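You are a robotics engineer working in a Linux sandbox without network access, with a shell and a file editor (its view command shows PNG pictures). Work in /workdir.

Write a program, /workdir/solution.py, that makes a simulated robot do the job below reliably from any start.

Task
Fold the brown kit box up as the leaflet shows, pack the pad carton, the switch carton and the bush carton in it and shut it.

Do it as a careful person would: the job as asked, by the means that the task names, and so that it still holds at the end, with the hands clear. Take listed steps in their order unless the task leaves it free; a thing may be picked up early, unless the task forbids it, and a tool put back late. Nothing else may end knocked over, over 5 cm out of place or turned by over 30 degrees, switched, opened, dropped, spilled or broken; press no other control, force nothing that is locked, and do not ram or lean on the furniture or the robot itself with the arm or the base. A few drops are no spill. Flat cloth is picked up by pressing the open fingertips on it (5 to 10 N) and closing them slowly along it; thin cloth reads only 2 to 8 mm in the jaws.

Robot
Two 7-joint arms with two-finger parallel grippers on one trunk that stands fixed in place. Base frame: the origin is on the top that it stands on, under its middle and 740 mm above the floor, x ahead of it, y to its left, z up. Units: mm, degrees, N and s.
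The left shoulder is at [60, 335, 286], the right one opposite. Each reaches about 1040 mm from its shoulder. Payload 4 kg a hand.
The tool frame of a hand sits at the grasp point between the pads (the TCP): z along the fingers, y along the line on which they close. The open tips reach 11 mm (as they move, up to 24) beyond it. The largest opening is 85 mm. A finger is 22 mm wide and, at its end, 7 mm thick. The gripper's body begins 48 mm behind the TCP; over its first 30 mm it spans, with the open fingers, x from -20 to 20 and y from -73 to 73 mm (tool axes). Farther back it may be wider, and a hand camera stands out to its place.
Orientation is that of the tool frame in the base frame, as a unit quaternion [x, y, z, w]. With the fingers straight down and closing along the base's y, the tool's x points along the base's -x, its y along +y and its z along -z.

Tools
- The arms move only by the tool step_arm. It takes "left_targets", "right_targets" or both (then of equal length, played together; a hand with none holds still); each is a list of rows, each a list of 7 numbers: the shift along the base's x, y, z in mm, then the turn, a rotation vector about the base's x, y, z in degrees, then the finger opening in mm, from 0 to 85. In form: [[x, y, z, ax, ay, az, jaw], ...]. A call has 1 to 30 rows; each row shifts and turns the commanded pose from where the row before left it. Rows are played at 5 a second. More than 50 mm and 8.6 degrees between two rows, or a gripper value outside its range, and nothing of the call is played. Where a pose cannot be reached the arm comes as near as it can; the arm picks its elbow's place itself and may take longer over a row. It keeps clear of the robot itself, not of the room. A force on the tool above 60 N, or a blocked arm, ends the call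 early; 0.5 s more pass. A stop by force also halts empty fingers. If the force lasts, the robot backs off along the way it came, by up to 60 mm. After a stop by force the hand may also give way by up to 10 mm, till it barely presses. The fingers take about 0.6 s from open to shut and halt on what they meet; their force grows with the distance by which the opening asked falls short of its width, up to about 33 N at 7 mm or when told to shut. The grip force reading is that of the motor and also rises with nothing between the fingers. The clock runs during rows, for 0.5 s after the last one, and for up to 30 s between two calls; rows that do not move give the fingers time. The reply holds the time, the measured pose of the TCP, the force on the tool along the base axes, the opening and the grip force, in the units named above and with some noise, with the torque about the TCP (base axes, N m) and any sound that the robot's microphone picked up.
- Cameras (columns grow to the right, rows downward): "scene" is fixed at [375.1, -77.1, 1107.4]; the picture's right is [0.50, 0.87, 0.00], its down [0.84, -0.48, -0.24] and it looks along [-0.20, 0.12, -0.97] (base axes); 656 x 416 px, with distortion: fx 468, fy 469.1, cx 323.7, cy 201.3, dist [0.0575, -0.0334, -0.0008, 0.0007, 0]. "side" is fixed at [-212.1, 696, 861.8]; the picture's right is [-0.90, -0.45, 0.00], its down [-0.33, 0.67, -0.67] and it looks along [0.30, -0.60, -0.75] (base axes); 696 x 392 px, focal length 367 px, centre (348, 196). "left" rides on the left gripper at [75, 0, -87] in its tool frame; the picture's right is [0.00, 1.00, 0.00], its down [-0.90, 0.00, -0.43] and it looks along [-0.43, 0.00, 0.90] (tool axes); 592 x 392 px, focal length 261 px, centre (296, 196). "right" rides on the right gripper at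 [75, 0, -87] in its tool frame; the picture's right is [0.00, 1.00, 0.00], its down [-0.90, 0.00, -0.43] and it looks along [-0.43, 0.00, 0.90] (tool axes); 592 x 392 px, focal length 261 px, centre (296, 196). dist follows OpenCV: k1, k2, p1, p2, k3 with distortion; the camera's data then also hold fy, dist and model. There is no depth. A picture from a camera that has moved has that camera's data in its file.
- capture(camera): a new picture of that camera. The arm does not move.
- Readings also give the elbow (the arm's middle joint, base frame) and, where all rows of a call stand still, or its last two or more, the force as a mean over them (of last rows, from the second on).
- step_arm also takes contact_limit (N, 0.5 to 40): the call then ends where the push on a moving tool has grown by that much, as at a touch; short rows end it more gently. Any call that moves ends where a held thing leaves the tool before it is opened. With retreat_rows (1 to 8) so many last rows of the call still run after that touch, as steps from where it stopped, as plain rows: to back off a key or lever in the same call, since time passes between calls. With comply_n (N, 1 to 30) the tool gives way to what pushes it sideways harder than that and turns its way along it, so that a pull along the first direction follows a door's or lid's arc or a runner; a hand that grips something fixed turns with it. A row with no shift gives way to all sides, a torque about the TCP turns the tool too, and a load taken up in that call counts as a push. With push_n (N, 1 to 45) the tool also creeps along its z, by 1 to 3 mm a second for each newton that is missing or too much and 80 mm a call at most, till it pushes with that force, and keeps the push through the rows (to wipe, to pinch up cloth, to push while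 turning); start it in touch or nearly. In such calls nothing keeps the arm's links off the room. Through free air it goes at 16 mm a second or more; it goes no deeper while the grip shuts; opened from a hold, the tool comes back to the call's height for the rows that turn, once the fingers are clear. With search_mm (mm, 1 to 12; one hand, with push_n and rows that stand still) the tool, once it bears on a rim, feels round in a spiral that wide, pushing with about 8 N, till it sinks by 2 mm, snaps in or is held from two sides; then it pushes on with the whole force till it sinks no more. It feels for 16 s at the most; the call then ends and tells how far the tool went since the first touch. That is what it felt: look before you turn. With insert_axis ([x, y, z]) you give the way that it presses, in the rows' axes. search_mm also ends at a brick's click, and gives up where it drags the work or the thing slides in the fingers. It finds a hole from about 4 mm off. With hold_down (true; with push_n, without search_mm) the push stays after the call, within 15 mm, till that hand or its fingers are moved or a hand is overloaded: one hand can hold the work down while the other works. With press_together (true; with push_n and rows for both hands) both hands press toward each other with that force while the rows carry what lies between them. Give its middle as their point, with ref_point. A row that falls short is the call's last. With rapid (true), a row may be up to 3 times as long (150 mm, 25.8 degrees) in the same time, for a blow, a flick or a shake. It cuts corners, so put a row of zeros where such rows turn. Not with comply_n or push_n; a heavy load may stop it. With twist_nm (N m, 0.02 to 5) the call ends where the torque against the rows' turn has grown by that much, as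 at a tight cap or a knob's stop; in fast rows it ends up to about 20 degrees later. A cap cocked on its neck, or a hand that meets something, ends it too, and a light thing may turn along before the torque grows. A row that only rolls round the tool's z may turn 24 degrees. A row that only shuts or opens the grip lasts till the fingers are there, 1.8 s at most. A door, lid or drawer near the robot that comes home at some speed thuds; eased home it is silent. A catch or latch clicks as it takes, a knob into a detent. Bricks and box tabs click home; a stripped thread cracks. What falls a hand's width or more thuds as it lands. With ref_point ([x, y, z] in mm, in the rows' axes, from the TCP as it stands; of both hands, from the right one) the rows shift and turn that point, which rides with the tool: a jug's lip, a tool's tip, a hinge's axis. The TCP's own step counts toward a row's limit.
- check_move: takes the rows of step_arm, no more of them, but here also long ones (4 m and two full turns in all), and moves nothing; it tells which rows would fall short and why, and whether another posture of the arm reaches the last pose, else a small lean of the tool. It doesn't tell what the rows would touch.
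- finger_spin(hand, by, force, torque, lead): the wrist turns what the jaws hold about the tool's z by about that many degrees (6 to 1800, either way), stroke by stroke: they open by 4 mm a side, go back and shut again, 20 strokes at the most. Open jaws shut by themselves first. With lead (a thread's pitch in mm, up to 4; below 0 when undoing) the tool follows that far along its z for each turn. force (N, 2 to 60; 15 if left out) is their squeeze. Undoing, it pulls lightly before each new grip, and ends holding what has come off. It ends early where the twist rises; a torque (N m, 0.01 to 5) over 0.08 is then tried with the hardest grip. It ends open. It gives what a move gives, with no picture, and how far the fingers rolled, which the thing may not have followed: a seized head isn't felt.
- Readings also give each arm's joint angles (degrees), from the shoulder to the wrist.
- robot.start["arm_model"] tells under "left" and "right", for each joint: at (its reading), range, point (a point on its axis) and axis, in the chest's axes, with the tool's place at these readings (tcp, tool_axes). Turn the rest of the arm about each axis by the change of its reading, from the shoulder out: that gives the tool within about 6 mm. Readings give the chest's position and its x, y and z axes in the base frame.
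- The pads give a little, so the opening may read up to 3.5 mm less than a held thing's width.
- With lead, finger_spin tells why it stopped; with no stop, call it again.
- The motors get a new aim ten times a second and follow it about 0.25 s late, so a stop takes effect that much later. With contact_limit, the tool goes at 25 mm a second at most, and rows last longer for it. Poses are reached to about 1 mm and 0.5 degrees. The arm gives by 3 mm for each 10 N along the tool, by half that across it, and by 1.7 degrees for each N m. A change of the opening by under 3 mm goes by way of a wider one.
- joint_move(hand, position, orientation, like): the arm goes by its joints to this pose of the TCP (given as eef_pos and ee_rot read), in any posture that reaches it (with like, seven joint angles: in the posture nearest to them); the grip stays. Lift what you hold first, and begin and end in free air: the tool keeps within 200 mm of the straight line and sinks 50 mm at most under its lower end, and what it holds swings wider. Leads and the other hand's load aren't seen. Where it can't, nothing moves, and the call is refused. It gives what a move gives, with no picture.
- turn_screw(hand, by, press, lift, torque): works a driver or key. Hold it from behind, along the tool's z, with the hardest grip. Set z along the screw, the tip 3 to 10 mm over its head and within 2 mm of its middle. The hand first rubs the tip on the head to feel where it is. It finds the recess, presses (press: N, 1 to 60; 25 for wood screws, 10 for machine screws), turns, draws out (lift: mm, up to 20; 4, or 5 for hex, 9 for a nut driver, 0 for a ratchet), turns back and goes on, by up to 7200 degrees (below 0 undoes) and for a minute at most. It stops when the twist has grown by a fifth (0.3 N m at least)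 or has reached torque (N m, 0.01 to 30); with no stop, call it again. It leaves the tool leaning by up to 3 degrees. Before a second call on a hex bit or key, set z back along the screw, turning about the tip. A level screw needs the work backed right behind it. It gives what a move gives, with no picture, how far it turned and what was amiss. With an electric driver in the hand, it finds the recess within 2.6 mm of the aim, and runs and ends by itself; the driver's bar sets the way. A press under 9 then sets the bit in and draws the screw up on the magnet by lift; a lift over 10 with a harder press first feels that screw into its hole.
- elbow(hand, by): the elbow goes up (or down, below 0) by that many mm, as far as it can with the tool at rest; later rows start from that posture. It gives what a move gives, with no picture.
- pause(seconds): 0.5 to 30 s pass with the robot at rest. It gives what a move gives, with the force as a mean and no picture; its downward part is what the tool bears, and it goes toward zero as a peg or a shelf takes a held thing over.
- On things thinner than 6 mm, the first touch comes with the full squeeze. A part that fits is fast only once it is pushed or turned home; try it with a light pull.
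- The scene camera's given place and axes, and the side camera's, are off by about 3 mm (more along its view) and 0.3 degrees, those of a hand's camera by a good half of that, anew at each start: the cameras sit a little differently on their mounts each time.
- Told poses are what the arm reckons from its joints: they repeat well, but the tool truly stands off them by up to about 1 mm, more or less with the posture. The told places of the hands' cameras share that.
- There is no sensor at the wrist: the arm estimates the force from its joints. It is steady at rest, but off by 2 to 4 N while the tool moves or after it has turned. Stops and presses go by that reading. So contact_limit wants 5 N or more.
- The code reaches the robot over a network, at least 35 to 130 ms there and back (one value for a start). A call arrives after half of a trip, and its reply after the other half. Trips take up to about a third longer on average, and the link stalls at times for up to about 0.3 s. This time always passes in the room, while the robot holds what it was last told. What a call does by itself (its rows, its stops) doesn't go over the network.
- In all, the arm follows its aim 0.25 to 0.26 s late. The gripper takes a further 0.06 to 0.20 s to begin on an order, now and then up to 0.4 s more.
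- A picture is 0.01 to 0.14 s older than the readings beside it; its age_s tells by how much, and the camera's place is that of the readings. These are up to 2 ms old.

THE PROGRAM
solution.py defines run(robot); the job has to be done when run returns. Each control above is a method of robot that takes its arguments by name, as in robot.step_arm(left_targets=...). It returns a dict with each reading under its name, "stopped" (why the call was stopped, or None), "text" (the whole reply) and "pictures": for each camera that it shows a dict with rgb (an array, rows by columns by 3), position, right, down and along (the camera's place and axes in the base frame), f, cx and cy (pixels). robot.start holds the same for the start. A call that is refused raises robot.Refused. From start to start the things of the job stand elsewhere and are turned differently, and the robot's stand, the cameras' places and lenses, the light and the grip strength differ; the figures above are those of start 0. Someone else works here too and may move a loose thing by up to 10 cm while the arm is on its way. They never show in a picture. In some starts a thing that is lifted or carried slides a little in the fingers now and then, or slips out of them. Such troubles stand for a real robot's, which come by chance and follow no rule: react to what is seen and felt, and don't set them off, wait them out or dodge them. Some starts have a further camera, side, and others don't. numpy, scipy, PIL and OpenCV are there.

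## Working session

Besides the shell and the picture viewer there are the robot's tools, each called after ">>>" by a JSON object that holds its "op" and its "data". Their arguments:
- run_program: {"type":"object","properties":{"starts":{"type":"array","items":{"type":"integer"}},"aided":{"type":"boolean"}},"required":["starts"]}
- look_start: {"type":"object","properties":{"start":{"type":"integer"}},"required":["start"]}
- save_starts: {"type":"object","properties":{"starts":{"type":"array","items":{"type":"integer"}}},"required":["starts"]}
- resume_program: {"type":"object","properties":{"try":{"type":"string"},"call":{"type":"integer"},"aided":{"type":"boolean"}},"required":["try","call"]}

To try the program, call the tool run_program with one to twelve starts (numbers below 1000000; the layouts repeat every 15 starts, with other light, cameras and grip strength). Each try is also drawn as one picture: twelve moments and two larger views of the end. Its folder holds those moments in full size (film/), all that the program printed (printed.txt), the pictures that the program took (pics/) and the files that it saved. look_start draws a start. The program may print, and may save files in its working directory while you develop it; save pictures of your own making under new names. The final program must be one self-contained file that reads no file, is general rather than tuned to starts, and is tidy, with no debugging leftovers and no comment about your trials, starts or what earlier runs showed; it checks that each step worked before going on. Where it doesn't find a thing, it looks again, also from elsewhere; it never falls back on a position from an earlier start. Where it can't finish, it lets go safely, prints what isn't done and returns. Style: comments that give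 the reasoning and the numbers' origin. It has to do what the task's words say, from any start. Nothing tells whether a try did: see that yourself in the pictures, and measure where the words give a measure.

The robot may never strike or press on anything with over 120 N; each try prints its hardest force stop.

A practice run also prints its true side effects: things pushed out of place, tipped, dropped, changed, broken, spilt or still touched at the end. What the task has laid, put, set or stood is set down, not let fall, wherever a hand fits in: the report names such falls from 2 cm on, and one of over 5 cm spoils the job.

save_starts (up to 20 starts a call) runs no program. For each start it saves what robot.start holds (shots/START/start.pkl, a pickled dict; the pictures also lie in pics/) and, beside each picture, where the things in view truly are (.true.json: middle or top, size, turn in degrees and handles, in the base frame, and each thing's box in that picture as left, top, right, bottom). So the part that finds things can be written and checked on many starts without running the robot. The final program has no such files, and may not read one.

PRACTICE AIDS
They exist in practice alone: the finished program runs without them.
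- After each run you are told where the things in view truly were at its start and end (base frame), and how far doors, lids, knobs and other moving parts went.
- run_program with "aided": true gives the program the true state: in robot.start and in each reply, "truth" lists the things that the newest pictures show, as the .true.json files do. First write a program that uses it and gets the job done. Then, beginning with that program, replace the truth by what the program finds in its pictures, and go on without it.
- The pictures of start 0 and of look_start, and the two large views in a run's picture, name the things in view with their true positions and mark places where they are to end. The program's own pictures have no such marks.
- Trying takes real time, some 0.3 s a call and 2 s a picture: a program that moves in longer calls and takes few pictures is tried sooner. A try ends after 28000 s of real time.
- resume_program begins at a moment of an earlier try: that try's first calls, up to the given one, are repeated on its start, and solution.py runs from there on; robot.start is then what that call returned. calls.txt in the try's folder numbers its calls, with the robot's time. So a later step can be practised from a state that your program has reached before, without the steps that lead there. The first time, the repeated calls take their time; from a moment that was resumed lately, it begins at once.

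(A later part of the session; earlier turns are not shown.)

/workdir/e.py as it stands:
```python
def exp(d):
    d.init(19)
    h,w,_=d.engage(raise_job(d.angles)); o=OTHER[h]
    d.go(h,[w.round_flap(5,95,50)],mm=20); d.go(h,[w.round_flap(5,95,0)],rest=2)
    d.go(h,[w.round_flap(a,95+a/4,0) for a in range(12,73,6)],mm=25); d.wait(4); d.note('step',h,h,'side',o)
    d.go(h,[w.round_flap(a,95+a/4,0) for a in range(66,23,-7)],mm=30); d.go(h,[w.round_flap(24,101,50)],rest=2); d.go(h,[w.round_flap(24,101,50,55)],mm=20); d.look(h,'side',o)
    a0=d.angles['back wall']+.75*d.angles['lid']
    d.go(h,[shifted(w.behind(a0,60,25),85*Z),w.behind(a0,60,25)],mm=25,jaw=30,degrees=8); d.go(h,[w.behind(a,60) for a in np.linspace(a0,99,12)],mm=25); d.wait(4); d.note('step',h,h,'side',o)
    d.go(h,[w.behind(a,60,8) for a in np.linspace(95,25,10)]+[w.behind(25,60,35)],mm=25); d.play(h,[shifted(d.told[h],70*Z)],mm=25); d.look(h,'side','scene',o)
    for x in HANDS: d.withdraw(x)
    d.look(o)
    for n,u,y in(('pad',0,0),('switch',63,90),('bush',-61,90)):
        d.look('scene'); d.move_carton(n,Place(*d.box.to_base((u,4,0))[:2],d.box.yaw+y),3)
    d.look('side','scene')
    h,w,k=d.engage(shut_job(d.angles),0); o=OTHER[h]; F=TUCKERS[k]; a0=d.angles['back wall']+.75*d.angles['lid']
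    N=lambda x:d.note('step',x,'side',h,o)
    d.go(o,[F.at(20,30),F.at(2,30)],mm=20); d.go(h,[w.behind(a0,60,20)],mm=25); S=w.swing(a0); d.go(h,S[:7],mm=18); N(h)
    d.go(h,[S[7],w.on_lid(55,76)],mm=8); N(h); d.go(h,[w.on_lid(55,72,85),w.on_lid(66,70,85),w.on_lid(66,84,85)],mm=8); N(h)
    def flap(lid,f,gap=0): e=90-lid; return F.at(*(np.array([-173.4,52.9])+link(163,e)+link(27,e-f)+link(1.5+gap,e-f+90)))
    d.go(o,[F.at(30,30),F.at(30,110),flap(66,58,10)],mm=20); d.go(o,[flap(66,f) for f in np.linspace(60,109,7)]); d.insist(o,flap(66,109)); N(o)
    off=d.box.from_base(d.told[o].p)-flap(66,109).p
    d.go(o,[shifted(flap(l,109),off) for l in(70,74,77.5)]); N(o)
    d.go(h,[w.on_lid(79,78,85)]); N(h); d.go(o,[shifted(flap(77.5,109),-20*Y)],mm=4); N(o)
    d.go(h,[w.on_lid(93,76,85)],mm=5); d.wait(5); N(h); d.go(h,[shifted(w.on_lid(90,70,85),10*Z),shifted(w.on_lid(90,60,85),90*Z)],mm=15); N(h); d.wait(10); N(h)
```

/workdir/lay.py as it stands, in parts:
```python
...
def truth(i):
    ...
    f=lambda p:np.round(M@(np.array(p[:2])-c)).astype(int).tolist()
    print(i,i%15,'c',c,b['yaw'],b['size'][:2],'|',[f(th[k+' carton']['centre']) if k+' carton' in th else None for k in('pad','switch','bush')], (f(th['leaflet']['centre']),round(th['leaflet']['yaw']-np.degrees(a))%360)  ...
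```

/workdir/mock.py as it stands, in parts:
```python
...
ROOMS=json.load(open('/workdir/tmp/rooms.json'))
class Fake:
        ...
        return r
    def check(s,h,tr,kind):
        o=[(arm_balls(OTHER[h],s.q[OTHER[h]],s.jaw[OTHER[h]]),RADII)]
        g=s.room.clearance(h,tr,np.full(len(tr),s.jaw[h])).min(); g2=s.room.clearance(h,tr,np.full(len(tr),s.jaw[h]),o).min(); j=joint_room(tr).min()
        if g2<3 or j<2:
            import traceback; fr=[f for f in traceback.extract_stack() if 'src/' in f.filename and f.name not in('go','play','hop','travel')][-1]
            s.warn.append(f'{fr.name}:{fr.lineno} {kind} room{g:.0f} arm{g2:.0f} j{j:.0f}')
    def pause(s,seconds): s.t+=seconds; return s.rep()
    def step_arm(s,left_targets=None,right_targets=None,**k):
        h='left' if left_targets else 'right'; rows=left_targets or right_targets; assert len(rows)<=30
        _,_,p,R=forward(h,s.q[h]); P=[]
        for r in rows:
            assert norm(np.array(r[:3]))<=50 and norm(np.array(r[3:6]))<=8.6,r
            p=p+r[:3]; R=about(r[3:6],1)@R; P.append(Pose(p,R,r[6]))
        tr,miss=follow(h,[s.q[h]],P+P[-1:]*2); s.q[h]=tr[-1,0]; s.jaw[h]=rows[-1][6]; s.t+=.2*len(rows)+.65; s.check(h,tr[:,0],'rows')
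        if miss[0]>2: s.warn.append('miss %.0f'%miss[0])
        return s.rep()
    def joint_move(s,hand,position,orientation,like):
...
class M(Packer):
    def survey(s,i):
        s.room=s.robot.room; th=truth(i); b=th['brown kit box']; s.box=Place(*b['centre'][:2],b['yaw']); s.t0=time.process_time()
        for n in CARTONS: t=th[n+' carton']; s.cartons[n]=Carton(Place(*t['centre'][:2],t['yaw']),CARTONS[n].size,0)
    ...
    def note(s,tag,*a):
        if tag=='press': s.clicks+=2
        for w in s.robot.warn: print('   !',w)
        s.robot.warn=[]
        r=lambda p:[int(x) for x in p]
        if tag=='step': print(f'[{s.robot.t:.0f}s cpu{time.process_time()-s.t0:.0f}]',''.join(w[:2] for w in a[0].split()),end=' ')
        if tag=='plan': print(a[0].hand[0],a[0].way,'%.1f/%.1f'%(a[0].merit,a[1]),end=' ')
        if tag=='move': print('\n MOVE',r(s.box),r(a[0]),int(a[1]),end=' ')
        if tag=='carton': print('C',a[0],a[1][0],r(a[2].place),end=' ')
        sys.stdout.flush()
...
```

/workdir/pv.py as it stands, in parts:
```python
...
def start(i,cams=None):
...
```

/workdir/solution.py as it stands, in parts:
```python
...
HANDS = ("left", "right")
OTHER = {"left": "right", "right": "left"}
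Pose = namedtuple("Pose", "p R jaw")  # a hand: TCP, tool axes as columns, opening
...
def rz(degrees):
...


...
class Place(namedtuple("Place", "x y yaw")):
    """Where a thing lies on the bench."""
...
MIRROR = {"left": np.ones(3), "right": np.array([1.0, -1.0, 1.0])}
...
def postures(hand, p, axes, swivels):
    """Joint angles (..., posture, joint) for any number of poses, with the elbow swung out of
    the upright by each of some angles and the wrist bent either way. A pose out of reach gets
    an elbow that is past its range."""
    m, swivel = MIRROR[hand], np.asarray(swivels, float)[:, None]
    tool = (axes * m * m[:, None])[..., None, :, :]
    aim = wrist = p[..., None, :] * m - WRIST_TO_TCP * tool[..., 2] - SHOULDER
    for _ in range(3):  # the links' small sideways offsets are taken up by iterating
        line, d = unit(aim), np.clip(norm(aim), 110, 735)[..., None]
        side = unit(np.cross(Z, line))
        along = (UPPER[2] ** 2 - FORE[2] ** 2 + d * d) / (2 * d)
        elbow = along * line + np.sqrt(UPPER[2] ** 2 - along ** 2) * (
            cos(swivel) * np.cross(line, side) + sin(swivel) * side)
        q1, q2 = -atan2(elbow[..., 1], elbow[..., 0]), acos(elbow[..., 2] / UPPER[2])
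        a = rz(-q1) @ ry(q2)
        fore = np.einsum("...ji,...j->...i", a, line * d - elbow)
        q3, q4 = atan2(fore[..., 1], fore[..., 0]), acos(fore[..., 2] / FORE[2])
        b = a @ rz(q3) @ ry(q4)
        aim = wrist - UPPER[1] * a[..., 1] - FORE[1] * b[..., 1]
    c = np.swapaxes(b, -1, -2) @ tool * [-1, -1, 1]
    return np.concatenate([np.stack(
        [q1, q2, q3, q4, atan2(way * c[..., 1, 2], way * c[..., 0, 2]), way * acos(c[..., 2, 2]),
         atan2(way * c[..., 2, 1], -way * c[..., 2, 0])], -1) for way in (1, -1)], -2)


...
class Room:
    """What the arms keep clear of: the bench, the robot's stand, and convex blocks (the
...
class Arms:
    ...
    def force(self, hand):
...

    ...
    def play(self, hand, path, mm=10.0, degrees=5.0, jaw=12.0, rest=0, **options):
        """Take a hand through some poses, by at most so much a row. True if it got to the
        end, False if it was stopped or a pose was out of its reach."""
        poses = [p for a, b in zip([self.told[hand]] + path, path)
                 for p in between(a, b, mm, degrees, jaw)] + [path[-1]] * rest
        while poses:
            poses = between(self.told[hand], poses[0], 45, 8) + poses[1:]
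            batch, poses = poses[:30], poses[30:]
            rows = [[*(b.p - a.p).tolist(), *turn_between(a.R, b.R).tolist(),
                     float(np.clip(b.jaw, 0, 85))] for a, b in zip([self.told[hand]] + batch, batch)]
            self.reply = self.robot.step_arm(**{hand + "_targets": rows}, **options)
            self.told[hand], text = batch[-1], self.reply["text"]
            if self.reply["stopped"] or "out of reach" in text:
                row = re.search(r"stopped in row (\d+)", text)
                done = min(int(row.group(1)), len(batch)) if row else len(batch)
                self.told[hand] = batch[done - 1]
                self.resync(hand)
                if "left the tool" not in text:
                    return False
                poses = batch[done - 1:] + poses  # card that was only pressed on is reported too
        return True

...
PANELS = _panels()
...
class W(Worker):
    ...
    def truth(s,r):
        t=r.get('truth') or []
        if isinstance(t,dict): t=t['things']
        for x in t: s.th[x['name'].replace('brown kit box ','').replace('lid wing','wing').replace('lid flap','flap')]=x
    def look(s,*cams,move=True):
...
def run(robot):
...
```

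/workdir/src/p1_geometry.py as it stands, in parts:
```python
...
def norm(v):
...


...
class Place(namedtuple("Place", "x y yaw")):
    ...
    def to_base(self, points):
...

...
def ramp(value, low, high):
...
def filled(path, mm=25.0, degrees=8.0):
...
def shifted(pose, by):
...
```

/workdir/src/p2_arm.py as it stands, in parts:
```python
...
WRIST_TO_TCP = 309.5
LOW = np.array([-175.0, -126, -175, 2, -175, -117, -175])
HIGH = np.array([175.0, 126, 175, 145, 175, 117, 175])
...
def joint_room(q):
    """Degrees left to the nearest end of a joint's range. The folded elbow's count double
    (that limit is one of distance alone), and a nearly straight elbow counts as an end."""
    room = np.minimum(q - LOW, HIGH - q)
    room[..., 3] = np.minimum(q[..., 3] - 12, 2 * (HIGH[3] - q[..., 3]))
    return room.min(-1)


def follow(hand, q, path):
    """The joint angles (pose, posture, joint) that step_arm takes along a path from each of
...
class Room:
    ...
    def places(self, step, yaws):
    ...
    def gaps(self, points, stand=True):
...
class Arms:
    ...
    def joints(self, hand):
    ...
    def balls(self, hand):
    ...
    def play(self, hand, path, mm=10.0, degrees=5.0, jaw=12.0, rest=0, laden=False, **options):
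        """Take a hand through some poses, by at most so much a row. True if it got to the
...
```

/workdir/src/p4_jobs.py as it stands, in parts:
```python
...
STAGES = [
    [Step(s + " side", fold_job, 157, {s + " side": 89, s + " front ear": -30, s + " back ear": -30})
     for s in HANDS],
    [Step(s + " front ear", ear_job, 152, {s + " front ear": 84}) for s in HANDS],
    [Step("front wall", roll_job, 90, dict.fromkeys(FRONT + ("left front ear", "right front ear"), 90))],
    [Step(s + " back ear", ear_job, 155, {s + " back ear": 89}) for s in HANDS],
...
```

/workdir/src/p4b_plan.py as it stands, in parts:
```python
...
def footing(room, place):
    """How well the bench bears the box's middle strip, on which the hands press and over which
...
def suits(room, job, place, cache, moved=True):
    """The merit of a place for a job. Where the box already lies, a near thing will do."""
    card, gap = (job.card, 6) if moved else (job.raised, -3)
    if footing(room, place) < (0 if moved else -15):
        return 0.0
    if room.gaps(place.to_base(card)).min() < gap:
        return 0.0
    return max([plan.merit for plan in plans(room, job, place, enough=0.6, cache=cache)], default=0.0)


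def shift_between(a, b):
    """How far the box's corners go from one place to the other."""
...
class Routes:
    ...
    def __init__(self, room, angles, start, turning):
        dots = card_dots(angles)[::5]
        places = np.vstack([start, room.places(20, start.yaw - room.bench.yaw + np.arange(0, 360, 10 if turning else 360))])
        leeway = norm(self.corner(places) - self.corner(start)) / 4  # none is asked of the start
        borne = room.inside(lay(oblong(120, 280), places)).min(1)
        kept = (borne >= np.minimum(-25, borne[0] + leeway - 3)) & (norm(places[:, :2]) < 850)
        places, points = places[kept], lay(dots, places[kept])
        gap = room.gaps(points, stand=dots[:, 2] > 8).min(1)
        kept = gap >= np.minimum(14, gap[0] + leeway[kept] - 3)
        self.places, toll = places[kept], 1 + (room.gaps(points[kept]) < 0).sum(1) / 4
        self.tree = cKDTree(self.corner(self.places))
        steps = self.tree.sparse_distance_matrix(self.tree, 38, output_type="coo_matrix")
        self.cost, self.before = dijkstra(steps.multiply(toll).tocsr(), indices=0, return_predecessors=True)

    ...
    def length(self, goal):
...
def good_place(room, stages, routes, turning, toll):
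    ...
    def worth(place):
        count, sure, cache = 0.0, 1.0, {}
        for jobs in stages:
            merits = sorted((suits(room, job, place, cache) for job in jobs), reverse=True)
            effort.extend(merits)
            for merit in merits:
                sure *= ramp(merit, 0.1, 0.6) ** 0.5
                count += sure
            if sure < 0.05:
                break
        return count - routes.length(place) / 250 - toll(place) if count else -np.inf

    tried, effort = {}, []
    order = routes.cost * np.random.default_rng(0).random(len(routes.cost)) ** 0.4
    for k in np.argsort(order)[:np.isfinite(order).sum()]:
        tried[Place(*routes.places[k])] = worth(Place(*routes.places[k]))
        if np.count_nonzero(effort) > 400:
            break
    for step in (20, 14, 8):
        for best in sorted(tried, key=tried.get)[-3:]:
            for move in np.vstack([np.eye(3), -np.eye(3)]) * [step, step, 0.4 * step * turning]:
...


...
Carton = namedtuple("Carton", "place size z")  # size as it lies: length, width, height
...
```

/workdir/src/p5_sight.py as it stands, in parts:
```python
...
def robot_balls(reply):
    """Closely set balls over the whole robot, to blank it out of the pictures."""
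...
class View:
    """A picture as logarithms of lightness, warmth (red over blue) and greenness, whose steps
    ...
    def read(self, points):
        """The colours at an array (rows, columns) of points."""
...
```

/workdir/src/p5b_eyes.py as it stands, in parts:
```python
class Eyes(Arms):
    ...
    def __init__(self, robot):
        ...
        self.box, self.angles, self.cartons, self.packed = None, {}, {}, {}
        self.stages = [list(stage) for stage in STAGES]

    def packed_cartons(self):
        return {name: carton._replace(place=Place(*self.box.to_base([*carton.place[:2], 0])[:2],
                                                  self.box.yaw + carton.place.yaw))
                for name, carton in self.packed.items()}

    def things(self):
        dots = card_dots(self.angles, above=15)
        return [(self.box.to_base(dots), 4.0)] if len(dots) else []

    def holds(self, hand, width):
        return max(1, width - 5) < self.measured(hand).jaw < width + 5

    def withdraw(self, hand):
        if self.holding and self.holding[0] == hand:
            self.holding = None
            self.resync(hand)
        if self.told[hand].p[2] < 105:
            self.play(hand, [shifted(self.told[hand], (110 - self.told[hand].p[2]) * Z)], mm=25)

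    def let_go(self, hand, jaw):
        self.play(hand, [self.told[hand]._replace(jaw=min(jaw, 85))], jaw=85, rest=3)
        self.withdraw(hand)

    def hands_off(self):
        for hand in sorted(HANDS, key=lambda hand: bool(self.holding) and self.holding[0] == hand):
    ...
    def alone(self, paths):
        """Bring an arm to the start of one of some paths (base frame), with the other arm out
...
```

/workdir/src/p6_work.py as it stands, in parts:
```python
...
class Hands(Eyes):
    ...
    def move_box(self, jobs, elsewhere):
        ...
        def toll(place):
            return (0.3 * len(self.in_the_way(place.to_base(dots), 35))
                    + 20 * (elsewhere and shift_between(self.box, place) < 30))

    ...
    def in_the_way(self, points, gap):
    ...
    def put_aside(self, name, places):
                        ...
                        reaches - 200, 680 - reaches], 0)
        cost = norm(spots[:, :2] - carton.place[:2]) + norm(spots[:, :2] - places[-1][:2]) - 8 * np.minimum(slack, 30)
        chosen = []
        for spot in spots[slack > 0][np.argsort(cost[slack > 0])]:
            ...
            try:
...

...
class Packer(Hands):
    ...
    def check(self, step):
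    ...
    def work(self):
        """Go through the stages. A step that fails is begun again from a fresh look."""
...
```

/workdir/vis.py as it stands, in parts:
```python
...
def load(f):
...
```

```bash
cd /workdir && python3 - <<'EOF'
p='/workdir/src/p4b_plan.py'; s=open(p).read()
s=s.replace('''            for merit in merits:
                sure *= ramp(merit, 0.1, 0.6) ** 0.5
                count += sure
            if sure < 0.05:
                break
        return count - routes.length(place) / 250 - toll(place) if count else -np.inf
''','''            for ease in ramp(np.array(merits), 0.1, 0.6) ** 0.5:
                sure *= 0.75 + 0.25 * ease if count else ease ** 2  # a nudge may mend one lack
                count += sure * ease
            if sure < 0.45:
                break
        return count - routes.length(place) / 130 - toll(place) if count > 0.2 else -np.inf
''')
s=s.replace("np.count_nonzero(effort) > 400","np.count_nonzero(effort) > 250").replace("sorted(tried, key=tried.get)[-3:]","sorted(tried, key=tried.get)[-2:]")
s=s.replace("(room.gaps(points[kept]) < 0).sum(1) / 4","(room.gaps(points[kept]) < 0).sum(1) / 3")
open(p,'w').write(s)
p='/workdir/src/p6_work.py'; s=open(p).read()
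s=s.replace('''        cost = norm(spots[:, :2] - carton.place[:2]) + norm(spots[:, :2] - places[-1][:2]) - 8 * np.minimum(slack, 30)
''','''        home = places[-1].to_base(0 * Z)
        free = self.room.gaps(np.linspace(spots, home, 12) + 70 * Z).min(0)
        cost = (norm(spots[:, :2] - carton.place[:2]) + 2 * norm(spots - home)
                - 8 * np.minimum(slack, 30) - 4 * np.minimum(free, 100))
''')
open(p,'w').write(s)
EOF
./mm 0 2 3 1 5 6
```

```text
===== 0
[0s cpu1] risi l 9 0.5/0.5 
 MOVE [52, 162, -4] [189, 73, 196] 947 C switch l [-61, -120, 117] C bush l [-137, -219, -41] Trying again, as no arm reaches the box to move it.
   ! make_way:51 hop room142 arm52 j-2
   ! make_way:51 hop room48 arm48 j-2
   ! make_way:51 hop room41 arm41 j-2
[198s cpu85] lesi l 10 0.8/0.9 [251s cpu87] lefrea r 21 0.5/0.5 
 MOVE [169, 93, -144] [209, 52, 186] 95 [308s cpu139] rifrea r 1 0.7/0.7 [345s cpu143] frwa l 0 0.8/0.8 [391s cpu144] lebaea l 22 0.8/1.0 [423s cpu144] ribaea l 25 0.3/0.3    ! withdraw:28 rows room78 arm-4 j48
[458s cpu145] lewi r 14 0.9/0.9 C pad l [-10, 129, 2] [527s cpu147] riwi r 20 0.6/0.7 [601s cpu154] fl r 16 1.0/1.0 [648s cpu155] bawa r 9 0.5/1.0 [705s cpu156] pa C pad r [211, 50, -84] [732s cpu156] sw C switch l [154, 44, -84] [763s cpu156] bu C bush l [266, 55, -264] [788s cpu157] li r 9 0.9/0.9 [841s cpu157] END 406 calls

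===== 2
[0s cpu1] risi r 16 0.9/0.8 
 MOVE [145, -140, 2] [224, -118, 2] 136 [56s cpu47] lesi l 4 0.7/0.7 [98s cpu48] rifrea r 8 1.0/1.0 [128s cpu50] lefrea l 21 0.5/0.6 [172s cpu51] frwa r 8 1.0/1.0 [226s cpu52] ribaea r 0 0.9/1.0 
 MOVE [224, -118, 1] [210, -22, 352] 101 [274s cpu88] lebaea l 13 0.6/0.7 [309s cpu89] lewi r 28 0.9/0.9 [357s cpu90] riwi r 4 0.8/0.8 [407s cpu92] fl l 8 1.0/1.0 [463s cpu93] bawa l 6 0.5/0.9 [520s cpu93] pa C pad r [214, -200, 210] C pad r [208, -19, -97] [561s cpu94] sw C switch r [265, -27, -97] [588s cpu94] bu C bush r [154, -11, -97] [611s cpu94] li l 2 0.8/0.8 [659s cpu94] END 320 calls

===== 3

 MOVE [223, 270, 136] [408, 479, 136] 673 C pad l [606, 309, -21] C switch l [676, 415, 70] C bush l [712, 238, 104] [78s cpu6] risi l 0 1.0/1.0 [118s cpu6] lesi l 4 0.8/0.9 [156s cpu7] lefrea l 2 1.0/1.0 [173s cpu7] rifrea l 2 1.0/1.0 [196s cpu8] frwa l 0 1.0/1.0 [237s cpu8] lebaea r 20 0.3/0.3 
 MOVE [408, 479, 136] [394, 430, 406] 240 [296s cpu25] ribaea l 0 0.9/0.9 [326s cpu25] riwi l 4 1.0/1.0    ! engage:57 hop room95 arm81 j-2
   ! engage:57 hop room50 arm43 j-2
[365s cpu26] lewi l 21 0.6/0.6 [401s cpu26] fl l 9 0.7/0.7 [439s cpu26] bawa l 6 0.8/1.0 [489s cpu26] pa C pad l [390, 431, -44] [514s cpu26] sw C switch l [430, 472, 135] [538s cpu27] bu C bush l [352, 391, 135] 
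 MOVE [394, 430, 45] [394, 493, 45] 62 [573s cpu37] li l 0 0.6/0.6 [625s cpu38] END 302 calls

===== 1
[0s cpu1] lesi r 9 0.3/0.3 
 MOVE [284, 333, 122] [426, 393, 122] 250 C pad l [485, 680, 24] C switch l [644, 592, 6] [94s cpu35] risi l 2 1.0/1.0 [145s cpu37] rifrea l 0 1.0/1.0 [161s cpu37] lefrea l 0 0.5/0.5 [185s cpu38] frwa l 0 1.0/1.0 [230s cpu39] ribaea r 25 0.6/0.6 [271s cpu41] lebaea r 16 0.5/0.5 [290s cpu43] riwi l 20 0.9/0.9 
 MOVE [426, 393, 122] [454, 436, 122] 51 [356s cpu68] lewi r 9 0.6/0.6 [399s cpu69] fl r 16 1.0/1.0 
 MOVE [454, 436, 122] [419, 458, 417] 151 C bush l [361, 697, -12] [470s cpu79] bawa l 6 0.7/0.8 [519s cpu79] pa C pad l [416, 458, -32] [543s cpu80] sw C switch l [446, 506, -32] [564s cpu80] bu C bush l [386, 412, -32] [586s cpu80] li l 0 0.8/0.8 [638s cpu80] END 316 calls

===== 5
[0s cpu1] lesi l 17 0.9/0.9 
 MOVE [260, 400, 152] [502, 449, 454] 442 C pad l [711, 235, 71] C switch l [484, 785, -149] C bush l [555, 714, -20] [118s cpu34] risi l 2 1.0/1.0 [163s cpu35] rifrea l 0 1.0/1.0 [180s cpu36] lefrea l 12 0.9/0.9 [201s cpu36] frwa l 10 0.9/0.8 [239s cpu36] lebaea r 24 0.7/0.7 
 MOVE [502, 449, 94] [400, 421, 404] 169 [301s cpu55] ribaea l 0 0.9/1.0 [331s cpu55] riwi l 4 1.0/1.0    ! engage:57 hop room91 arm90 j-2
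   ! engage:57 hop room53 arm47 j-2
[370s cpu55] lewi l 21 0.6/0.7 [406s cpu55] fl l 2 0.7/0.8 [444s cpu56] bawa l 6 0.8/1.0 [492s cpu56] pa C pad l [396, 422, 134] [519s cpu56] sw C switch l [437, 462, 134] [542s cpu56] bu C bush l [357, 383, -45] 
 MOVE [400, 421, 44] [380, 449, 374] 80 [580s cpu69] li l 0 0.7/0.7 [631s cpu70] END 309 calls

===== 6
[0s cpu0] lesi r 9 1.0/1.0 
 MOVE [269, 377, 132] [402, 450, 422] 429 C pad l [660, 531, -103] C switch l [501, 691, 118] C bush l [572, 620, -132] [114s cpu26] risi l 8 1.0/1.0 [152s cpu26] rifrea l 0 1.0/1.0 [169s cpu27] lefrea r 28 0.8/0.8 [203s cpu27] frwa l 6 0.6/0.7 [249s cpu28] ribaea l 0 0.9/0.9 [279s cpu28] lebaea r 28 0.5/0.6 [309s cpu28] riwi l 0 1.0/1.0 
 MOVE [402, 450, 61] [380, 444, 412] 32 [369s cpu39] lewi l 21 0.6/0.7 [406s cpu40] fl l 2 0.9/1.0 [444s cpu40] bawa l 6 0.7/1.0 [495s cpu40] pa C pad l [376, 445, -38] [523s cpu40] sw C switch l [411, 489, -38] [546s cpu41] bu C bush l [343, 401, 142] [568s cpu41] li l 0 0.7/0.7 [613s cpu41] END 303 calls
```

```bash
cd /workdir && python3 - <<'EOF'
p='/workdir/src/p4b_plan.py'; s=open(p).read()
s=s.replace('''    if footing(room, place) < (0 if moved else -15):''','''    if footing(room, place) < gap - (6 if job.hold in (None, "front") else 20):''')
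s=s.replace("np.minimum(-25, borne[0]","np.minimum(-30, borne[0]")
open(p,'w').write(s)
p='/workdir/src/p6_work.py'; s=open(p).read()
s=s.replace('''            return (0.3 * len(self.in_the_way(place.to_base(dots), 35))
''','''            return (0.3 * len(self.in_the_way(place.to_base(dots), 35)) + ramp(footing(self.room, place), 45, -15)
''')
open(p,'w').write(s)
p='/workdir/src/p2_arm.py'; s=open(p).read()
s=s.replace("LOW = np.array([-175.0, -126, -175, 2, -175, -117, -175])","LOW = np.array([-175.0, -126, -175, 12, -175, -117, -175])  # the elbow is kept from going straight")
s=s.replace('''    """Degrees left to the nearest end of a joint's range. The folded elbow's count double
    (that limit is one of distance alone), and a nearly straight elbow counts as an end."""
    room = np.minimum(q - LOW, HIGH - q)
    room[..., 3] = np.minimum(q[..., 3] - 12, 2 * (HIGH[3] - q[..., 3]))
    return room.min(-1)
''','''    """Degrees left to the nearest end of a joint's range. The folded elbow's count double:
    that limit is one of distance alone."""
    return np.minimum(q - LOW, (HIGH - q) * [1, 1, 1, 2, 1, 1, 1]).min(-1)
''')
open(p,'w').write(s)
p='/workdir/src/p5b_eyes.py'; s=open(p).read()
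s=s.replace('''        if self.told[hand].p[2] < 105:
            self.play(hand, [shifted(self.told[hand], (110 - self.told[hand].p[2]) * Z)], mm=25)
''','''        now = self.told[hand]
        if now.p[2] > 105:
            return
        # Straight up till the tips are over the walls, and then aside if there is need.
        clear = shifted(now, max(0, 86 - now.p[2]) * Z)
        paths = [[now, clear, shifted(now, (112 - now.p[2]) * Z + aside)]
                 for aside in [0 * X, *(30 * rz(np.arange(0, 360, 45)) @ X)]]
        ends = np.array([follow(hand, [self.joints(hand)], filled(path))[0][-1, 0] for path in paths])
        merit = self.room.merit(hand, ends[None], now.jaw, [self.balls(OTHER[hand])])
        self.play(hand, paths[np.argmax(np.minimum(merit, 0.3))][1:], mm=25)
''')
open(p,'w').write(s)
p='/workdir/mock.py'; s=open(p).read()
s=s.replace("def check(s,h,tr,kind):","def check(s,h,tr,kind,miss=0):").replace("if g2<3 or j<2:","if g2<3 or j<2 or miss>2:").replace("j{j:.0f}')","j{j:.0f} miss{miss:.0f} q6 {np.abs(tr[:,5]).min():.0f}')").replace("'rows')\n        if miss[0]>2: s.warn.append('miss %.0f'%miss[0])","'rows',miss[0])")
s=s.replace("print(f'[{s.robot.t:.0f}s cpu{time.process_time()-s.t0:.0f}]',''.join","print(f'[{s.robot.t:.0f}s cpu{time.process_time()-s.t0:.0f}]' if a[0]=='E N D' else '|',''.join").replace("print(a[0].hand[0],a[0].way,'%.1f/%.1f'%(a[0].merit,a[1]),end=' ')","print(a[0].hand[0]+str(a[0].way),'%.1f'%a[1],end=' ')")
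open(p,'w').write(s)
EOF
./mm 0 9 10 12 13 7 11 14
```

```text
===== 0
| risi l9 0.5 
 MOVE [52, 162, -4] [209, 52, 186] 971 C switch l [-61, -120, 117] C bush l [-137, -219, -41] Trying again, as no arm reaches the box to move it.
| lesi l10 0.7 | lefrea l23 0.7 
 MOVE [189, 73, -153] [209, 52, 186] 58 | rifrea r1 0.7 | frwa l0 0.8 | lebaea l22 1.0 | ribaea l25 0.3 | lewi r14 0.9 C pad l [-10, 129, 2] | riwi r20 0.7 | fl r16 1.0 | bawa r9 1.0 | pa C pad r [211, 50, -83] | sw C switch l [154, 44, -83] | bu C bush l [266, 55, -264] | li r9 0.9 [813s cpu170] END 390 calls

===== 9
| risi l3 0.7 
 MOVE [203, 127, -9] [264, 135, -9] 61 | lesi r4 1.0 | rifrea r2 1.0 | lefrea r12 0.7 | frwa r6 1.0 | ribaea r0 1.0 | lebaea r9 0.2 | riwi l4 1.0 | lewi l21 0.5 | fl l8 1.0 | bawa l6 1.0 | pa C pad l [262, 138, -98] | sw C switch l [318, 129, -98] | bu C bush l [208, 147, 81] | li l2 1.0 [555s cpu72] END 264 calls

===== 10
| risi r3 0.7 
 MOVE [55, 159, 3] [209, 60, 191] 938 C pad l [-30, -150, -3] C switch l [-155, -225, -223] C bush l [220, 650, -39] | lesi l9 1.0 | lefrea r0 1.0 | rifrea r1 0.6 | frwa l0 1.0 | lebaea l2 1.0 | ribaea l25 0.5 | lewi r2 1.0 | riwi l18 0.5 | fl r16 1.0 | bawa r9 0.8 | pa C pad l [211, 57, -79] | sw C switch l [69, -125, -133] C switch l [155, 46, -79] | bu C bush l [265, 67, -79] | li r5 0.4 [797s cpu106] END 382 calls

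===== 12
| risi l19 0.6 
 MOVE [102, 167, -5] [265, 155, -5] 415 | lesi r4 1.0 | lefrea r12 1.0 | rifrea r0 1.0 C bush r [270, -154, 162] | frwa r6 1.0 | ribaea l2 0.9 | lebaea r7 0.3 | riwi l16 1.0 | lewi l21 0.6 | fl l8 1.0 | bawa l6 1.0 | pa C pad l [263, 158, 85] | sw C switch l [320, 153, -95] | bu C bush r [208, 163, -95] | li l6 1.0 [599s cpu68] END 287 calls

===== 13
| risi l0 1.0 
 MOVE [206, 135, -12] [239, 171, -12] 49 | lesi r17 1.0 | rifrea r0 1.0 | lefrea r1 0.6 | frwa r3 0.4 | ribaea r0 1.0 
 MOVE [239, 171, -12] [217, -16, -10] 188 C switch l [284, -283, 60] | lebaea r1 0.9 | lewi r28 0.9 | riwi r4 0.7 | fl l8 1.0 | bawa l6 1.0 | pa C pad l [216, -12, 80] | sw C switch l [272, -22, 80] | bu C bush l [161, -3, 80] | li l2 0.8 [680s cpu86] END 326 calls

===== 7
| risi l18 0.7 | lesi l5 0.4 | lefrea l0 1.0 | rifrea l4 1.0 C bush l [464, 596, -130] | frwa l0 1.0 | lebaea r0 0.8 
 MOVE [300, 343, 154] [421, 418, 490] 168 | ribaea r25 0.8 | lewi r9 0.8 | riwi l20 0.7 | fl r4 1.0 
 MOVE [421, 418, 130] [350, 441, 407] 246 C pad l [640, 490, -132] C switch l [375, 684, -20] C bush l [534, 667, -130] | bawa l6 1.0 | pa C pad l [347, 441, 137] | sw C switch l [385, 483, -42] | bu C bush l [310, 400, 137] | li l1 0.6 [653s cpu64] END 320 calls

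===== 11
| lesi r9 1.0 | risi l8 1.0 | rifrea l0 1.0 | lefrea l3 0.9 | frwa l6 0.9 | lebaea r0 1.0 | ribaea l7 0.5 
 MOVE [314, 388, 108] [374, 431, 408] 304 | lewi l21 0.7 | riwi l12 0.9 | fl l2 0.7 | bawa l6 1.0 | pa C pad l [371, 431, 138] | sw C switch l [409, 474, -42] | bu C bush l [334, 390, -42] | li l2 0.8 [544s cpu31] END 261 calls

===== 14
| lesi r9 1.0    ! make_way:59 hop room0 arm0 j45 miss0 q6 57

 MOVE [259, 337, 135] [336, 463, 165] 323 C switch l [452, 755, 110] C bush l [628, 436, -79] | risi l8 1.0 | lefrea l0 1.0 | rifrea l8 1.0 | frwa l0 1.0 | lebaea r20 1.0 | ribaea r27 0.6 | lewi l29 0.8 | riwi r29 0.5 | fl r8 1.0 
 MOVE [336, 463, 165] [390, 469, 420] 285 C pad l [629, 578, -11] | bawa l6 0.8 | pa C pad l [387, 468, -29] | sw C switch l [415, 518, 150] | bu C bush l [360, 420, -29] | li l1 0.7 [652s cpu68] END 316 calls
```

```bash
cd /workdir && python3 - <<'EOF'
p='/workdir/src/p5b_eyes.py'; s=open(p).read()
s=s.replace('''        self.stages = [list(stage) for stage in STAGES]
''','''        self.stages = [list(stage) for stage in STAGES]
        self.fixed = [camera for camera in robot.start["pictures"] if camera not in HANDS]
        self.pictures, self.pictured = {}, None

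    def views(self, *cameras):
        """What some cameras show; a picture serves till the robot next moves."""
        if self.pictured is not self.reply:
            self.pictures, self.pictured = {}, self.reply
        for camera in cameras:
            if camera not in self.pictures:
                picture = self.robot.capture(camera=camera)["pictures"][camera]
                self.pictures[camera] = View(picture, robot_balls(self.reply))
        return [self.pictures[camera] for camera in cameras]

    def look_round(self):
        """Pictures with the hands raised and rolled, which is safe before the room is known."""
        views = [View(picture, robot_balls(self.robot.start)) for picture in self.robot.start["pictures"].values()]
        ways = {hand: np.sign(self.joints(hand)[6]) * MIRROR[hand][1] for hand in HANDS}
        for rise in (130, 0):
            for hand in HANDS:
                p, axes, jaw = self.told[hand]
                self.play(hand, [Pose(p + rise * Z, axes, jaw), Pose(p + rise * Z, rz(90 * ways[hand]) @ axes, jaw)],
                          mm=40, degrees=8)
            views += self.views(*HANDS)
        return views + self.views(*self.fixed)
''')
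open(p,'w').write(s)
EOF
cat > prim.py <<'EOF'


# ---------------------------------------------------------------- development harness
import pickle,time,traceback
LOG=open('log.txt','w'); REC=[]
def log(*a,**k): print(*a,file=LOG,**k); LOG.flush()
short=lambda k:''.join(w[:2] for w in k.split())
ints=lambda p:[int(round(float(x))) for x in p]
class Spy:
    def __init__(s,robot): s.r=robot; s.start=robot.start; s.Refused=robot.Refused; s.th={}; s.fresh=set(); s.n=0; s.shot={}; s.take(robot.start); s.peak=0
    def take(s,r):
        t=r.get('truth') or []
        if isinstance(t,dict): t=t['things']
        for x in t: k=x['name'].replace('brown kit box ','').replace('lid wing','wing').replace('lid flap','flap'); s.th[k]=x; s.fresh.add(k)
    def __getattr__(s,name):
        def call(**k):
            s.n+=1; r=getattr(s.r,name)(**k)
            if name=='capture':
                s.take(r); p=dict(r['pictures'][k['camera']]); p['rgb']=cv2.imencode('.png',p['rgb'])[1]; s.shot[k['camera']]=p
            else:
                s.fresh=set(); s.shot={}
                ex=[l[:110] for l in r['text'].split('\n') if ('heard' in l or 'out of reach' in l or 'stopped' in l) and not ('left the tool' in l and 'move_carton' not in str(traceback.extract_stack()))]
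                if ex: log(' {#%d'%s.n,*ex,'}',end='')
            return r
        return call
class W(Packer):
    USE=False  # take the truth instead of what is seen
    last={}
    def record(s,kind,args):
        s.views(*HANDS,*s.fixed); r=s.robot
        REC.append(dict(kind=kind,args=args,n=r.n,reply={k:v for k,v in s.reply.items() if k not in('pictures','text','truth')},pics=r.shot,box=s.box and tuple(s.box),angles=dict(s.angles),
            cartons={k:(tuple(c.place),c.size,c.z) for k,c in {**s.cartons,**s.packed_cartons()}.items()},th=dict(r.th),fresh=set(r.fresh)))
    def true_angles(s): return {k:v['now'] for k,v in s.robot.th.items() if 'now' in v and k in PANELS}
    def changes(s):
        ch={k:v for k,v in s.true_angles().items() if abs(v-s.last.get(k,0))>2}; s.last.update(ch); b=s.robot.th.get('brown kit box')
        if ch: log(' ->',' '.join(f"{short(k)}={v:.0f}" for k,v in ch.items()),end='')
        if b and b['tilt']>2: log(' TILT',b['tilt'],end='')
    def note(s,tag,*a):
        if tag=='step': return log('\n#%d t%.0f'%(s.robot.n,s.reply['time_s']),short(a[0]),ints(s.box),end=' ')
        if tag=='plan': return log(a[0].hand[0]+str(a[0].way),'h%d'%a[0].hold,'%.1f'%a[1],end='')
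        if tag=='move': return log('\n#%d MOVE'%s.robot.n,ints(s.box),ints(a[0]),end='')
        if tag=='carton': return log(' C',a[0],a[1][0],ints(a[2].place),end='')
        if tag=='retry': return log('\n#%d RETRY'%s.robot.n,a[0],end='')
        h=a[0]; B=rz(s.box.yaw)
        log(' |',tag,'F%s'%str(ints(B.T@s.force(h))).replace(' ',''),end='')
        if s.robot.th and tag not in('pre',): s.views(h); s.changes()
class T(W):
    def survey(s):
        s.record('start',()); v=s.views
        def views(*c):
            s.views=v; s.record('round',()); s.views=views; return v(*c)
        s.views=views; s.look_round(); s.views=v
        b=s.robot.th['brown kit box']['centre']; s.room=Room(*map(Place._make,min(ROOMS,key=lambda r:np.hypot(r[0][0]-b[0],r[0][1]-b[1]))[1])); s.see_box(); s.see_cartons(CARTONS)
    def see_box(s,*hands,spread=0):
        s.record('box',(hands,spread)); b=s.robot.th['brown kit box']
        if 'brown kit box' in s.robot.fresh:
            new=Place(*b['centre'][:2],b['yaw'])
            if s.box and shift_between(new,s.box)>4: log(' (box',ints(np.subtract(new,s.box)),')',end='')
            s.box=new
        s.changes()
    def gauge(s,e,c):
        s.record('gauge',(dict(e),c)); s.angles.update(e); s.angles.update({k:v for k,v in s.true_angles().items() if k in e and k in s.robot.fresh}); s.changes()
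    def see_cartons(s,names=None):
        s.record('cartons',())
        for n in names or list(s.cartons):
            t=s.robot.th[n+' carton']; new=Place(*t['centre'][:2],t['yaw'])
            if names or n+' carton' in s.robot.fresh:
                if n in s.cartons and norm(np.subtract(new,s.cartons[n].place)[:2])>3 or t['tilt']>3: log(' (%s'%n,ints(np.subtract(new,s.cartons[n].place)),t['centre'][2],t['tilt'],')',end='')
                s.cartons[n]=Carton(new,CARTONS[n].size,0 if t['centre'][2]<CARTONS[n].size[2]/2+2 else 3)
    def see_carton(s,n,h): s.see_cartons(); REC[-1].update(kind='carton',args=(n,h))
    def find_carton(s,n): s.see_cartons(); REC[-1].update(kind='find',args=(n,))
def harness(robot,cls):
    d=cls(Spy(robot))
    try: d.survey(); d.work(); log('\nDONE t%.0f'%d.reply['time_s'])
    except Exception as e: log('\nFAILED',traceback.format_exc()[-700:] if not isinstance(e,Trouble) else e)
    finally: pickle.dump(REC,open('rec.pkl','wb'))
EOF
python3 - <<'EOF'
import json
from lay import truth
R=json.load(open('/workdir/tmp/rooms.json'))
L=[(truth(19 if i==4 else i)['brown kit box']['centre'][:2],[[round(x,1) for x in p] for p in R[str(i)]]) for i in range(15)]
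open('/workdir/e.py','w').write('ROOMS=%r\ndef run(robot): harness(robot,T)\n'%L)
EOF
cat > lg <<'EOF'
#!/bin/bash
for d in $(ls -d /workdir/runs/* | tail -${1:-1} | head -${2:-99}); do echo "== ${d##*/}"; sed 's/, /,/g' $d/log.txt; echo; done
EOF
./build prim.py e.py && python3 -c "
import ast;ast.parse(open('/workdir/solution.py').read())"; df -h /workdir | tail -1
```

```text
/dev/vda        252G  1.8G   80G   3% /
```

>>> {"op": "run_program", "data": {"starts": [0,9,11], "aided": true}}

```text
start 0: the program ran to its end; ended at 18 s after 17 calls; force stops 0; side effects: none; picture: runs/034_start0/film.png
truly, at the start (base frame, mm): brown kit box middle [52.0, 162.0, 2.0], turned -4.0 degrees; pad carton middle [25.0, -186.0, 10.0], turned 47.0 degrees; brown kit box inside top [52.0, 163.0, 3.0], turned -4.0 degrees; switch carton middle [191.0, -61.0, 13.0], turned 117.0 degrees; bush carton middle [140.0, -169.0, 10.0], turned -41.0 degrees; brown kit box right side middle [175.0, 152.0, 2.0], turned to 0.0 degrees (shut 90.0, open 0.0); brown kit box right front ear middle [166.0, 40.0, 2.0], turned to -0.0 degrees (shut 90.0, open 0.0); brown kit box right back ear middle [183.0, 265.0, 2.0], turned to 0.0 degrees (shut 90.0, open 0.0)
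truly, at the end (base frame, mm): brown kit box middle [52.0, 162.0, 2.0], turned -4.0 degrees; pad carton middle [25.0, -186.0, 10.0], turned 47.0 degrees; brown kit box inside top [52.0, 163.0, 3.0], turned -4.0 degrees; switch carton middle [191.0, -61.0, 13.0], turned 117.0 degrees; bush carton middle [140.0, -169.0, 10.0], turned -41.0 degrees
truly, parts that move: brown kit box right side turns from 90 (shut) to 0 (open) degrees: 0 at the start, 0 to 0 on the way, 0 at the end; brown kit box right front ear turns from 90 (shut) to 0 (open) degrees: -0 at the start, -0 to -0 on the way, -0 at the end; brown kit box right back ear turns from 90 (shut) to 0 (open) degrees: 0 at the start, 0 to 0 on the way, 0 at the end
Trying again, as the left arm finds no free way.
Trying again, as the left arm finds no free way.
Trying again, as the left arm finds no free way.
Trying again, as the left arm finds no free way.
Trying again, as the left arm finds no free way.
Trying again, as the left arm finds no free way.

start 9: the program ran to its end; ended at 655 s after 614 calls; force stops 0; side effects: kit box is still touched; picture: runs/034_start9/film.png
truly, at the start (base frame, mm): brown kit box middle [203.0, 127.0, 2.0], turned -9.0 degrees; pad carton middle [13.0, -109.0, 10.0], turned -87.0 degrees; brown kit box inside top [204.0, 129.0, 3.0], turned -9.0 degrees; switch carton middle [125.0, -213.0, 13.0], turned -52.0 degrees; bush carton middle [267.0, -141.0, 10.0], turned 166.0 degrees; brown kit box right back ear middle [343.0, 218.0, 2.0], turned to 0.0 degrees (shut 90.0, open 0.0); brown kit box right side middle [325.0, 107.0, 2.0], turned to -0.0 degrees (shut 90.0, open 0.0); brown kit box right lid wing middle [351.0, 331.0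, 2.0], turned to 0.0 degrees (shut 90.0, open 0.0); brown kit box right front ear middle [307.0, -4.0, 2.0], turned to -0.0 degrees (shut 90.0, open 0.0); brown kit box back wall middle [222.0, 239.0, 2.0], turned to -0.0 degrees (shut 90.0, open 0.0); brown kit box lid middle [239.0, 345.0, 2.0], turned to 0.0 degrees (shut 90.0, open 0.0); brown kit box front wall middle [185.0, 15.0, 2.0], turned to -0.0 degrees (shut 90.0, open 0.0); brown kit box wall top middle [180.0, -14.0, 2.0], turned to -0.0 degrees (shut 90.0, open 0.0); brown kit box inner wall middle [176.0, -43.0, 2.0], turned to -0.0 degrees (shut 90.0, open 0.0); brown kit box lid flap middle [256.0, 448.0, 2.0], turned to 0.0 degrees (shut 90.0, open 0.0); brown kit box left back ear middle [100.0, 258.0, 2.0], turned to 0.0 degrees (shut 90.0, open 0.0)
truly, at the end (base frame, mm): brown kit box middle [289.0, 174.0, 1.0], turned -2.0 degrees; pad carton middle [13.0, -109.0, 10.0], turned -87.0 degrees; brown kit box inside top [289.0, 176.0, 3.0], turned -2.0 degrees; switch carton middle [125.0, -213.0, 13.0], turned -52.0 degrees; bush carton middle [267.0, -141.0, 10.0], turned 166.0 degrees; brown kit box back wall middle [294.0, 287.0, 2.0], turned to 0.3 degrees (shut 90.0, open 0.0); brown kit box left side middle [191.0, 178.0, 28.0], turned to 87.1 degrees (shut 90.0, open 0.0); brown kit box left back ear middle [186.0, 289.0, 27.0], turned to -19.2 degrees (shut 90.0, open 0.0); brown kit box inner wall middle [282.0, 3.0, 12.0], turned to 13.8 degrees (shut 90.0, open 0.0); brown kit box wall top middle [283.0, 31.0, 2.0], turned to 7.8 degrees (shut 90.0, open 0.0); brown kit box right side middle [388.0, 170.0, 28.0], turned to 85.1 degrees (shut 90.0, open 0.0); brown kit box left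 front ear middle [217.0, 90.0, 29.0], turned to 83.9 degrees (shut 90.0, open 0.0); brown kit box front wall middle [285.0, 61.0, 2.0], turned to 0.2 degrees (shut 90.0, open 0.0); brown kit box right back ear middle [399.0, 281.0, 27.0], turned to -14.5 degrees (shut 90.0, open 0.0); brown kit box lid middle [298.0, 395.0, 2.0], turned to -0.3 degrees (shut 90.0, open 0.0); brown kit box right front ear middle [355.0, 85.0, 30.0], turned to 83.8 degrees (shut 90.0, open 0.0)
truly, parts that move: brown kit box right back ear turns from 90 (shut) to 0 (open) degrees: 0 at the start, -35.1 to 0.1 on the way, -14.5 at the end; brown kit box right side turns from 90 (shut) to 0 (open) degrees: -0 at the start, -0 to 148.7 on the way, 85.1 at the end; brown kit box right lid wing turns from 90 (shut) to 0 (open) degrees: 0 at the start, 0 to 0 on the way, -0 at the end; brown kit box right front ear turns from 90 (shut) to 0 (open) degrees: -0 at the start, -35.2 to 146.1 on the way, 83.8 at the end; brown kit box back wall turns from 90 (shut) to 0 (open) degrees: -0 at the start, -0 to 0.3 on the way, 0.3 at the end; brown kit box lid turns from 90 (shut) to 0 (open) degrees: 0 at the start, -0.4 to 0 on the way, -0.3 at the end; brown kit box front wall turns from 90 (shut) to 0 (open) degrees: -0 at the start, -0.3 to 14.5 on the way, 0.2 at the end; brown kit box wall top turns from 90 (shut) to 0 (open) degrees: -0 at the start, -0 to 22.3 on the way, 7.8 at the end
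Trying again, as the left front ear has sprung back to 3 degrees.
Trying again, as the right hand was stopped.
Trying again, as the wall top doesn't come up from the bench.
Trying again, as the wall top doesn't come up from the bench.
Trying again, as the wall top doesn't come up from the bench.
Trying again, as the wall top doesn't come up from the bench.
Trying again, as the wall top doesn't come up from the bench.
Trying again, as the wall top doesn't come up from the bench.

start 11: the program ran to its end; ended at 483 s after 527 calls; force stops 0; side effects: kit box is still touched; picture: runs/034_start11/film.png
truly, at the start (base frame, mm): brown kit box middle [314.0, 388.0, 2.0], turned 108.0 degrees; pad carton middle [601.0, 575.0, 10.0], turned 160.0 degrees; brown kit box inside top [312.0, 387.0, 3.0], turned 108.0 degrees; switch carton middle [396.0, 738.0, 13.0], turned -76.0 degrees; bush carton middle [430.0, 632.0, 10.0], turned -24.0 degrees; leaflet middle [502.0, 101.0, 133.0], turned -133.0 degrees; brown kit box right front ear middle [383.0, 540.0, 2.0], turned to -0.0 degrees (shut 90.0, open 0.0); brown kit box right side middle [276.0, 505.0, 2.0], turned to 0.0 degrees (shut 90.0, open 0.0); brown kit box front wall middle [422.0, 423.0, 2.0], turned to -0.0 degrees (shut 90.0, open 0.0); brown kit box wall top middle [450.0, 432.0, 2.0], turned to -0.0 degrees (shut 90.0, open 0.0); brown kit box inner wall middle [478.0, 441.0, 2.0], turned to -0.0 degrees (shut 90.0, open 0.0); brown kit box left side middle [352.0, 271.0, 2.0], turned to 0.0 degrees (shut 90.0, open 0.0); brown kit box left back ear middle [245.0, 236.0, 2.0], turned to 0.0 degrees (shut 90.0, open 0.0); brown kit box right back ear middle [169.0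, 470.0, 2.0], turned to 0.0 degrees (shut 90.0, open 0.0); brown kit box left front ear middle [459.0, 306.0, 2.0], turned to -0.0 degrees (shut 90.0, open 0.0); brown kit box left lid wing middle [135.0, 211.0, 2.0], turned to 0.0 degrees (shut 90.0, open 0.0)
truly, at the end (base frame, mm): brown kit box middle [310.0, 360.0, 1.0], turned 103.0 degrees; pad carton middle [601.0, 575.0, 10.0], turned 160.0 degrees; brown kit box inside top [308.0, 360.0, 3.0], turned 103.0 degrees; switch carton middle [396.0, 738.0, 13.0], turned -76.0 degrees; bush carton middle [430.0, 632.0, 10.0], turned -24.0 degrees; brown kit box left side middle [332.0, 265.0, 28.0], turned to 87.3 degrees (shut 90.0, open 0.0); brown kit box back wall middle [199.0, 334.0, 2.0], turned to 0.3 degrees (shut 90.0, open 0.0); brown kit box left back ear middle [228.0, 228.0, 27.0], turned to -25.7 degrees (shut 90.0, open 0.0); brown kit box inner wall middle [473.0, 398.0, 21.0], turned to 23.8 degrees (shut 90.0, open 0.0); brown kit box wall top middle [449.0, 393.0, 6.0], turned to 4.5 degrees (shut 90.0, open 0.0); brown kit box left front ear middle [409.0, 313.0, 29.0], turned to 83.8 degrees (shut 90.0, open 0.0); brown kit box front wall middle [420.0, 386.0, 4.0], turned to 4.3 degrees (shut 90.0, open 0.0); brown kit box right side middle [287.0, 455.0, 28.0], turned to 89.1 degrees (shut 90.0, open 0.0); brown kit box right back ear middle [179.0, 446.0, 28.0], turned to -34.1 degrees (shut 90.0, open 0.0); brown kit box right front ear middle [378.0, 446.0, 29.0], turned to 84.2 degrees (shut 90.0, open 0.0); brown kit box lid middle [94.0, 310.0, 2.0], turned to -0.3 degrees (shut 90.0, open 0.0)
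truly, parts that move: brown kit box right front ear turns from 90 (shut) to 0 (open) degrees: -0 at the start, -67.6 to 146.4 on the way, 84.2 at the end; brown kit box right side turns from 90 (shut) to 0 (open) degrees: 0 at the start, 0 to 157.7 on the way, 89.1 at the end; brown kit box front wall turns from 90 (shut) to 0 (open) degrees: -0 at the start, -0.2 to 17.9 on the way, 4.3 at the end; brown kit box wall top turns from 90 (shut) to 0 (open) degrees: -0 at the start, -0 to 16.4 on the way, 4.5 at the end; brown kit box inner wall turns from 90 (shut) to 0 (open) degrees: -0 at the start, -0 to 46.7 on the way, 23.8 at the end; brown kit box left side turns from 90 (shut) to 0 (open) degrees: 0 at the start, 0 to 154 on the way, 87.3 at the end; brown kit box left back ear turns from 90 (shut) to 0 (open) degrees: 0 at the start, -55.5 to 0 on the way, -25.7 at the end; brown kit box right back ear turns from 90 (shut) to 0 (open) degrees: 0 at the start, -67.6 to 0.1 on the way, -34.1 at the end
Trying again, as the wall top doesn't come up from the bench.
Trying again, as the wall top doesn't come up from the bench.
Trying again, as the wall top doesn't come up from the bench.
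Trying again, as the wall top doesn't come up from the bench.
Trying again, as the wall top doesn't come up from the bench.
Trying again, as the wall top doesn't come up from the bench.
```

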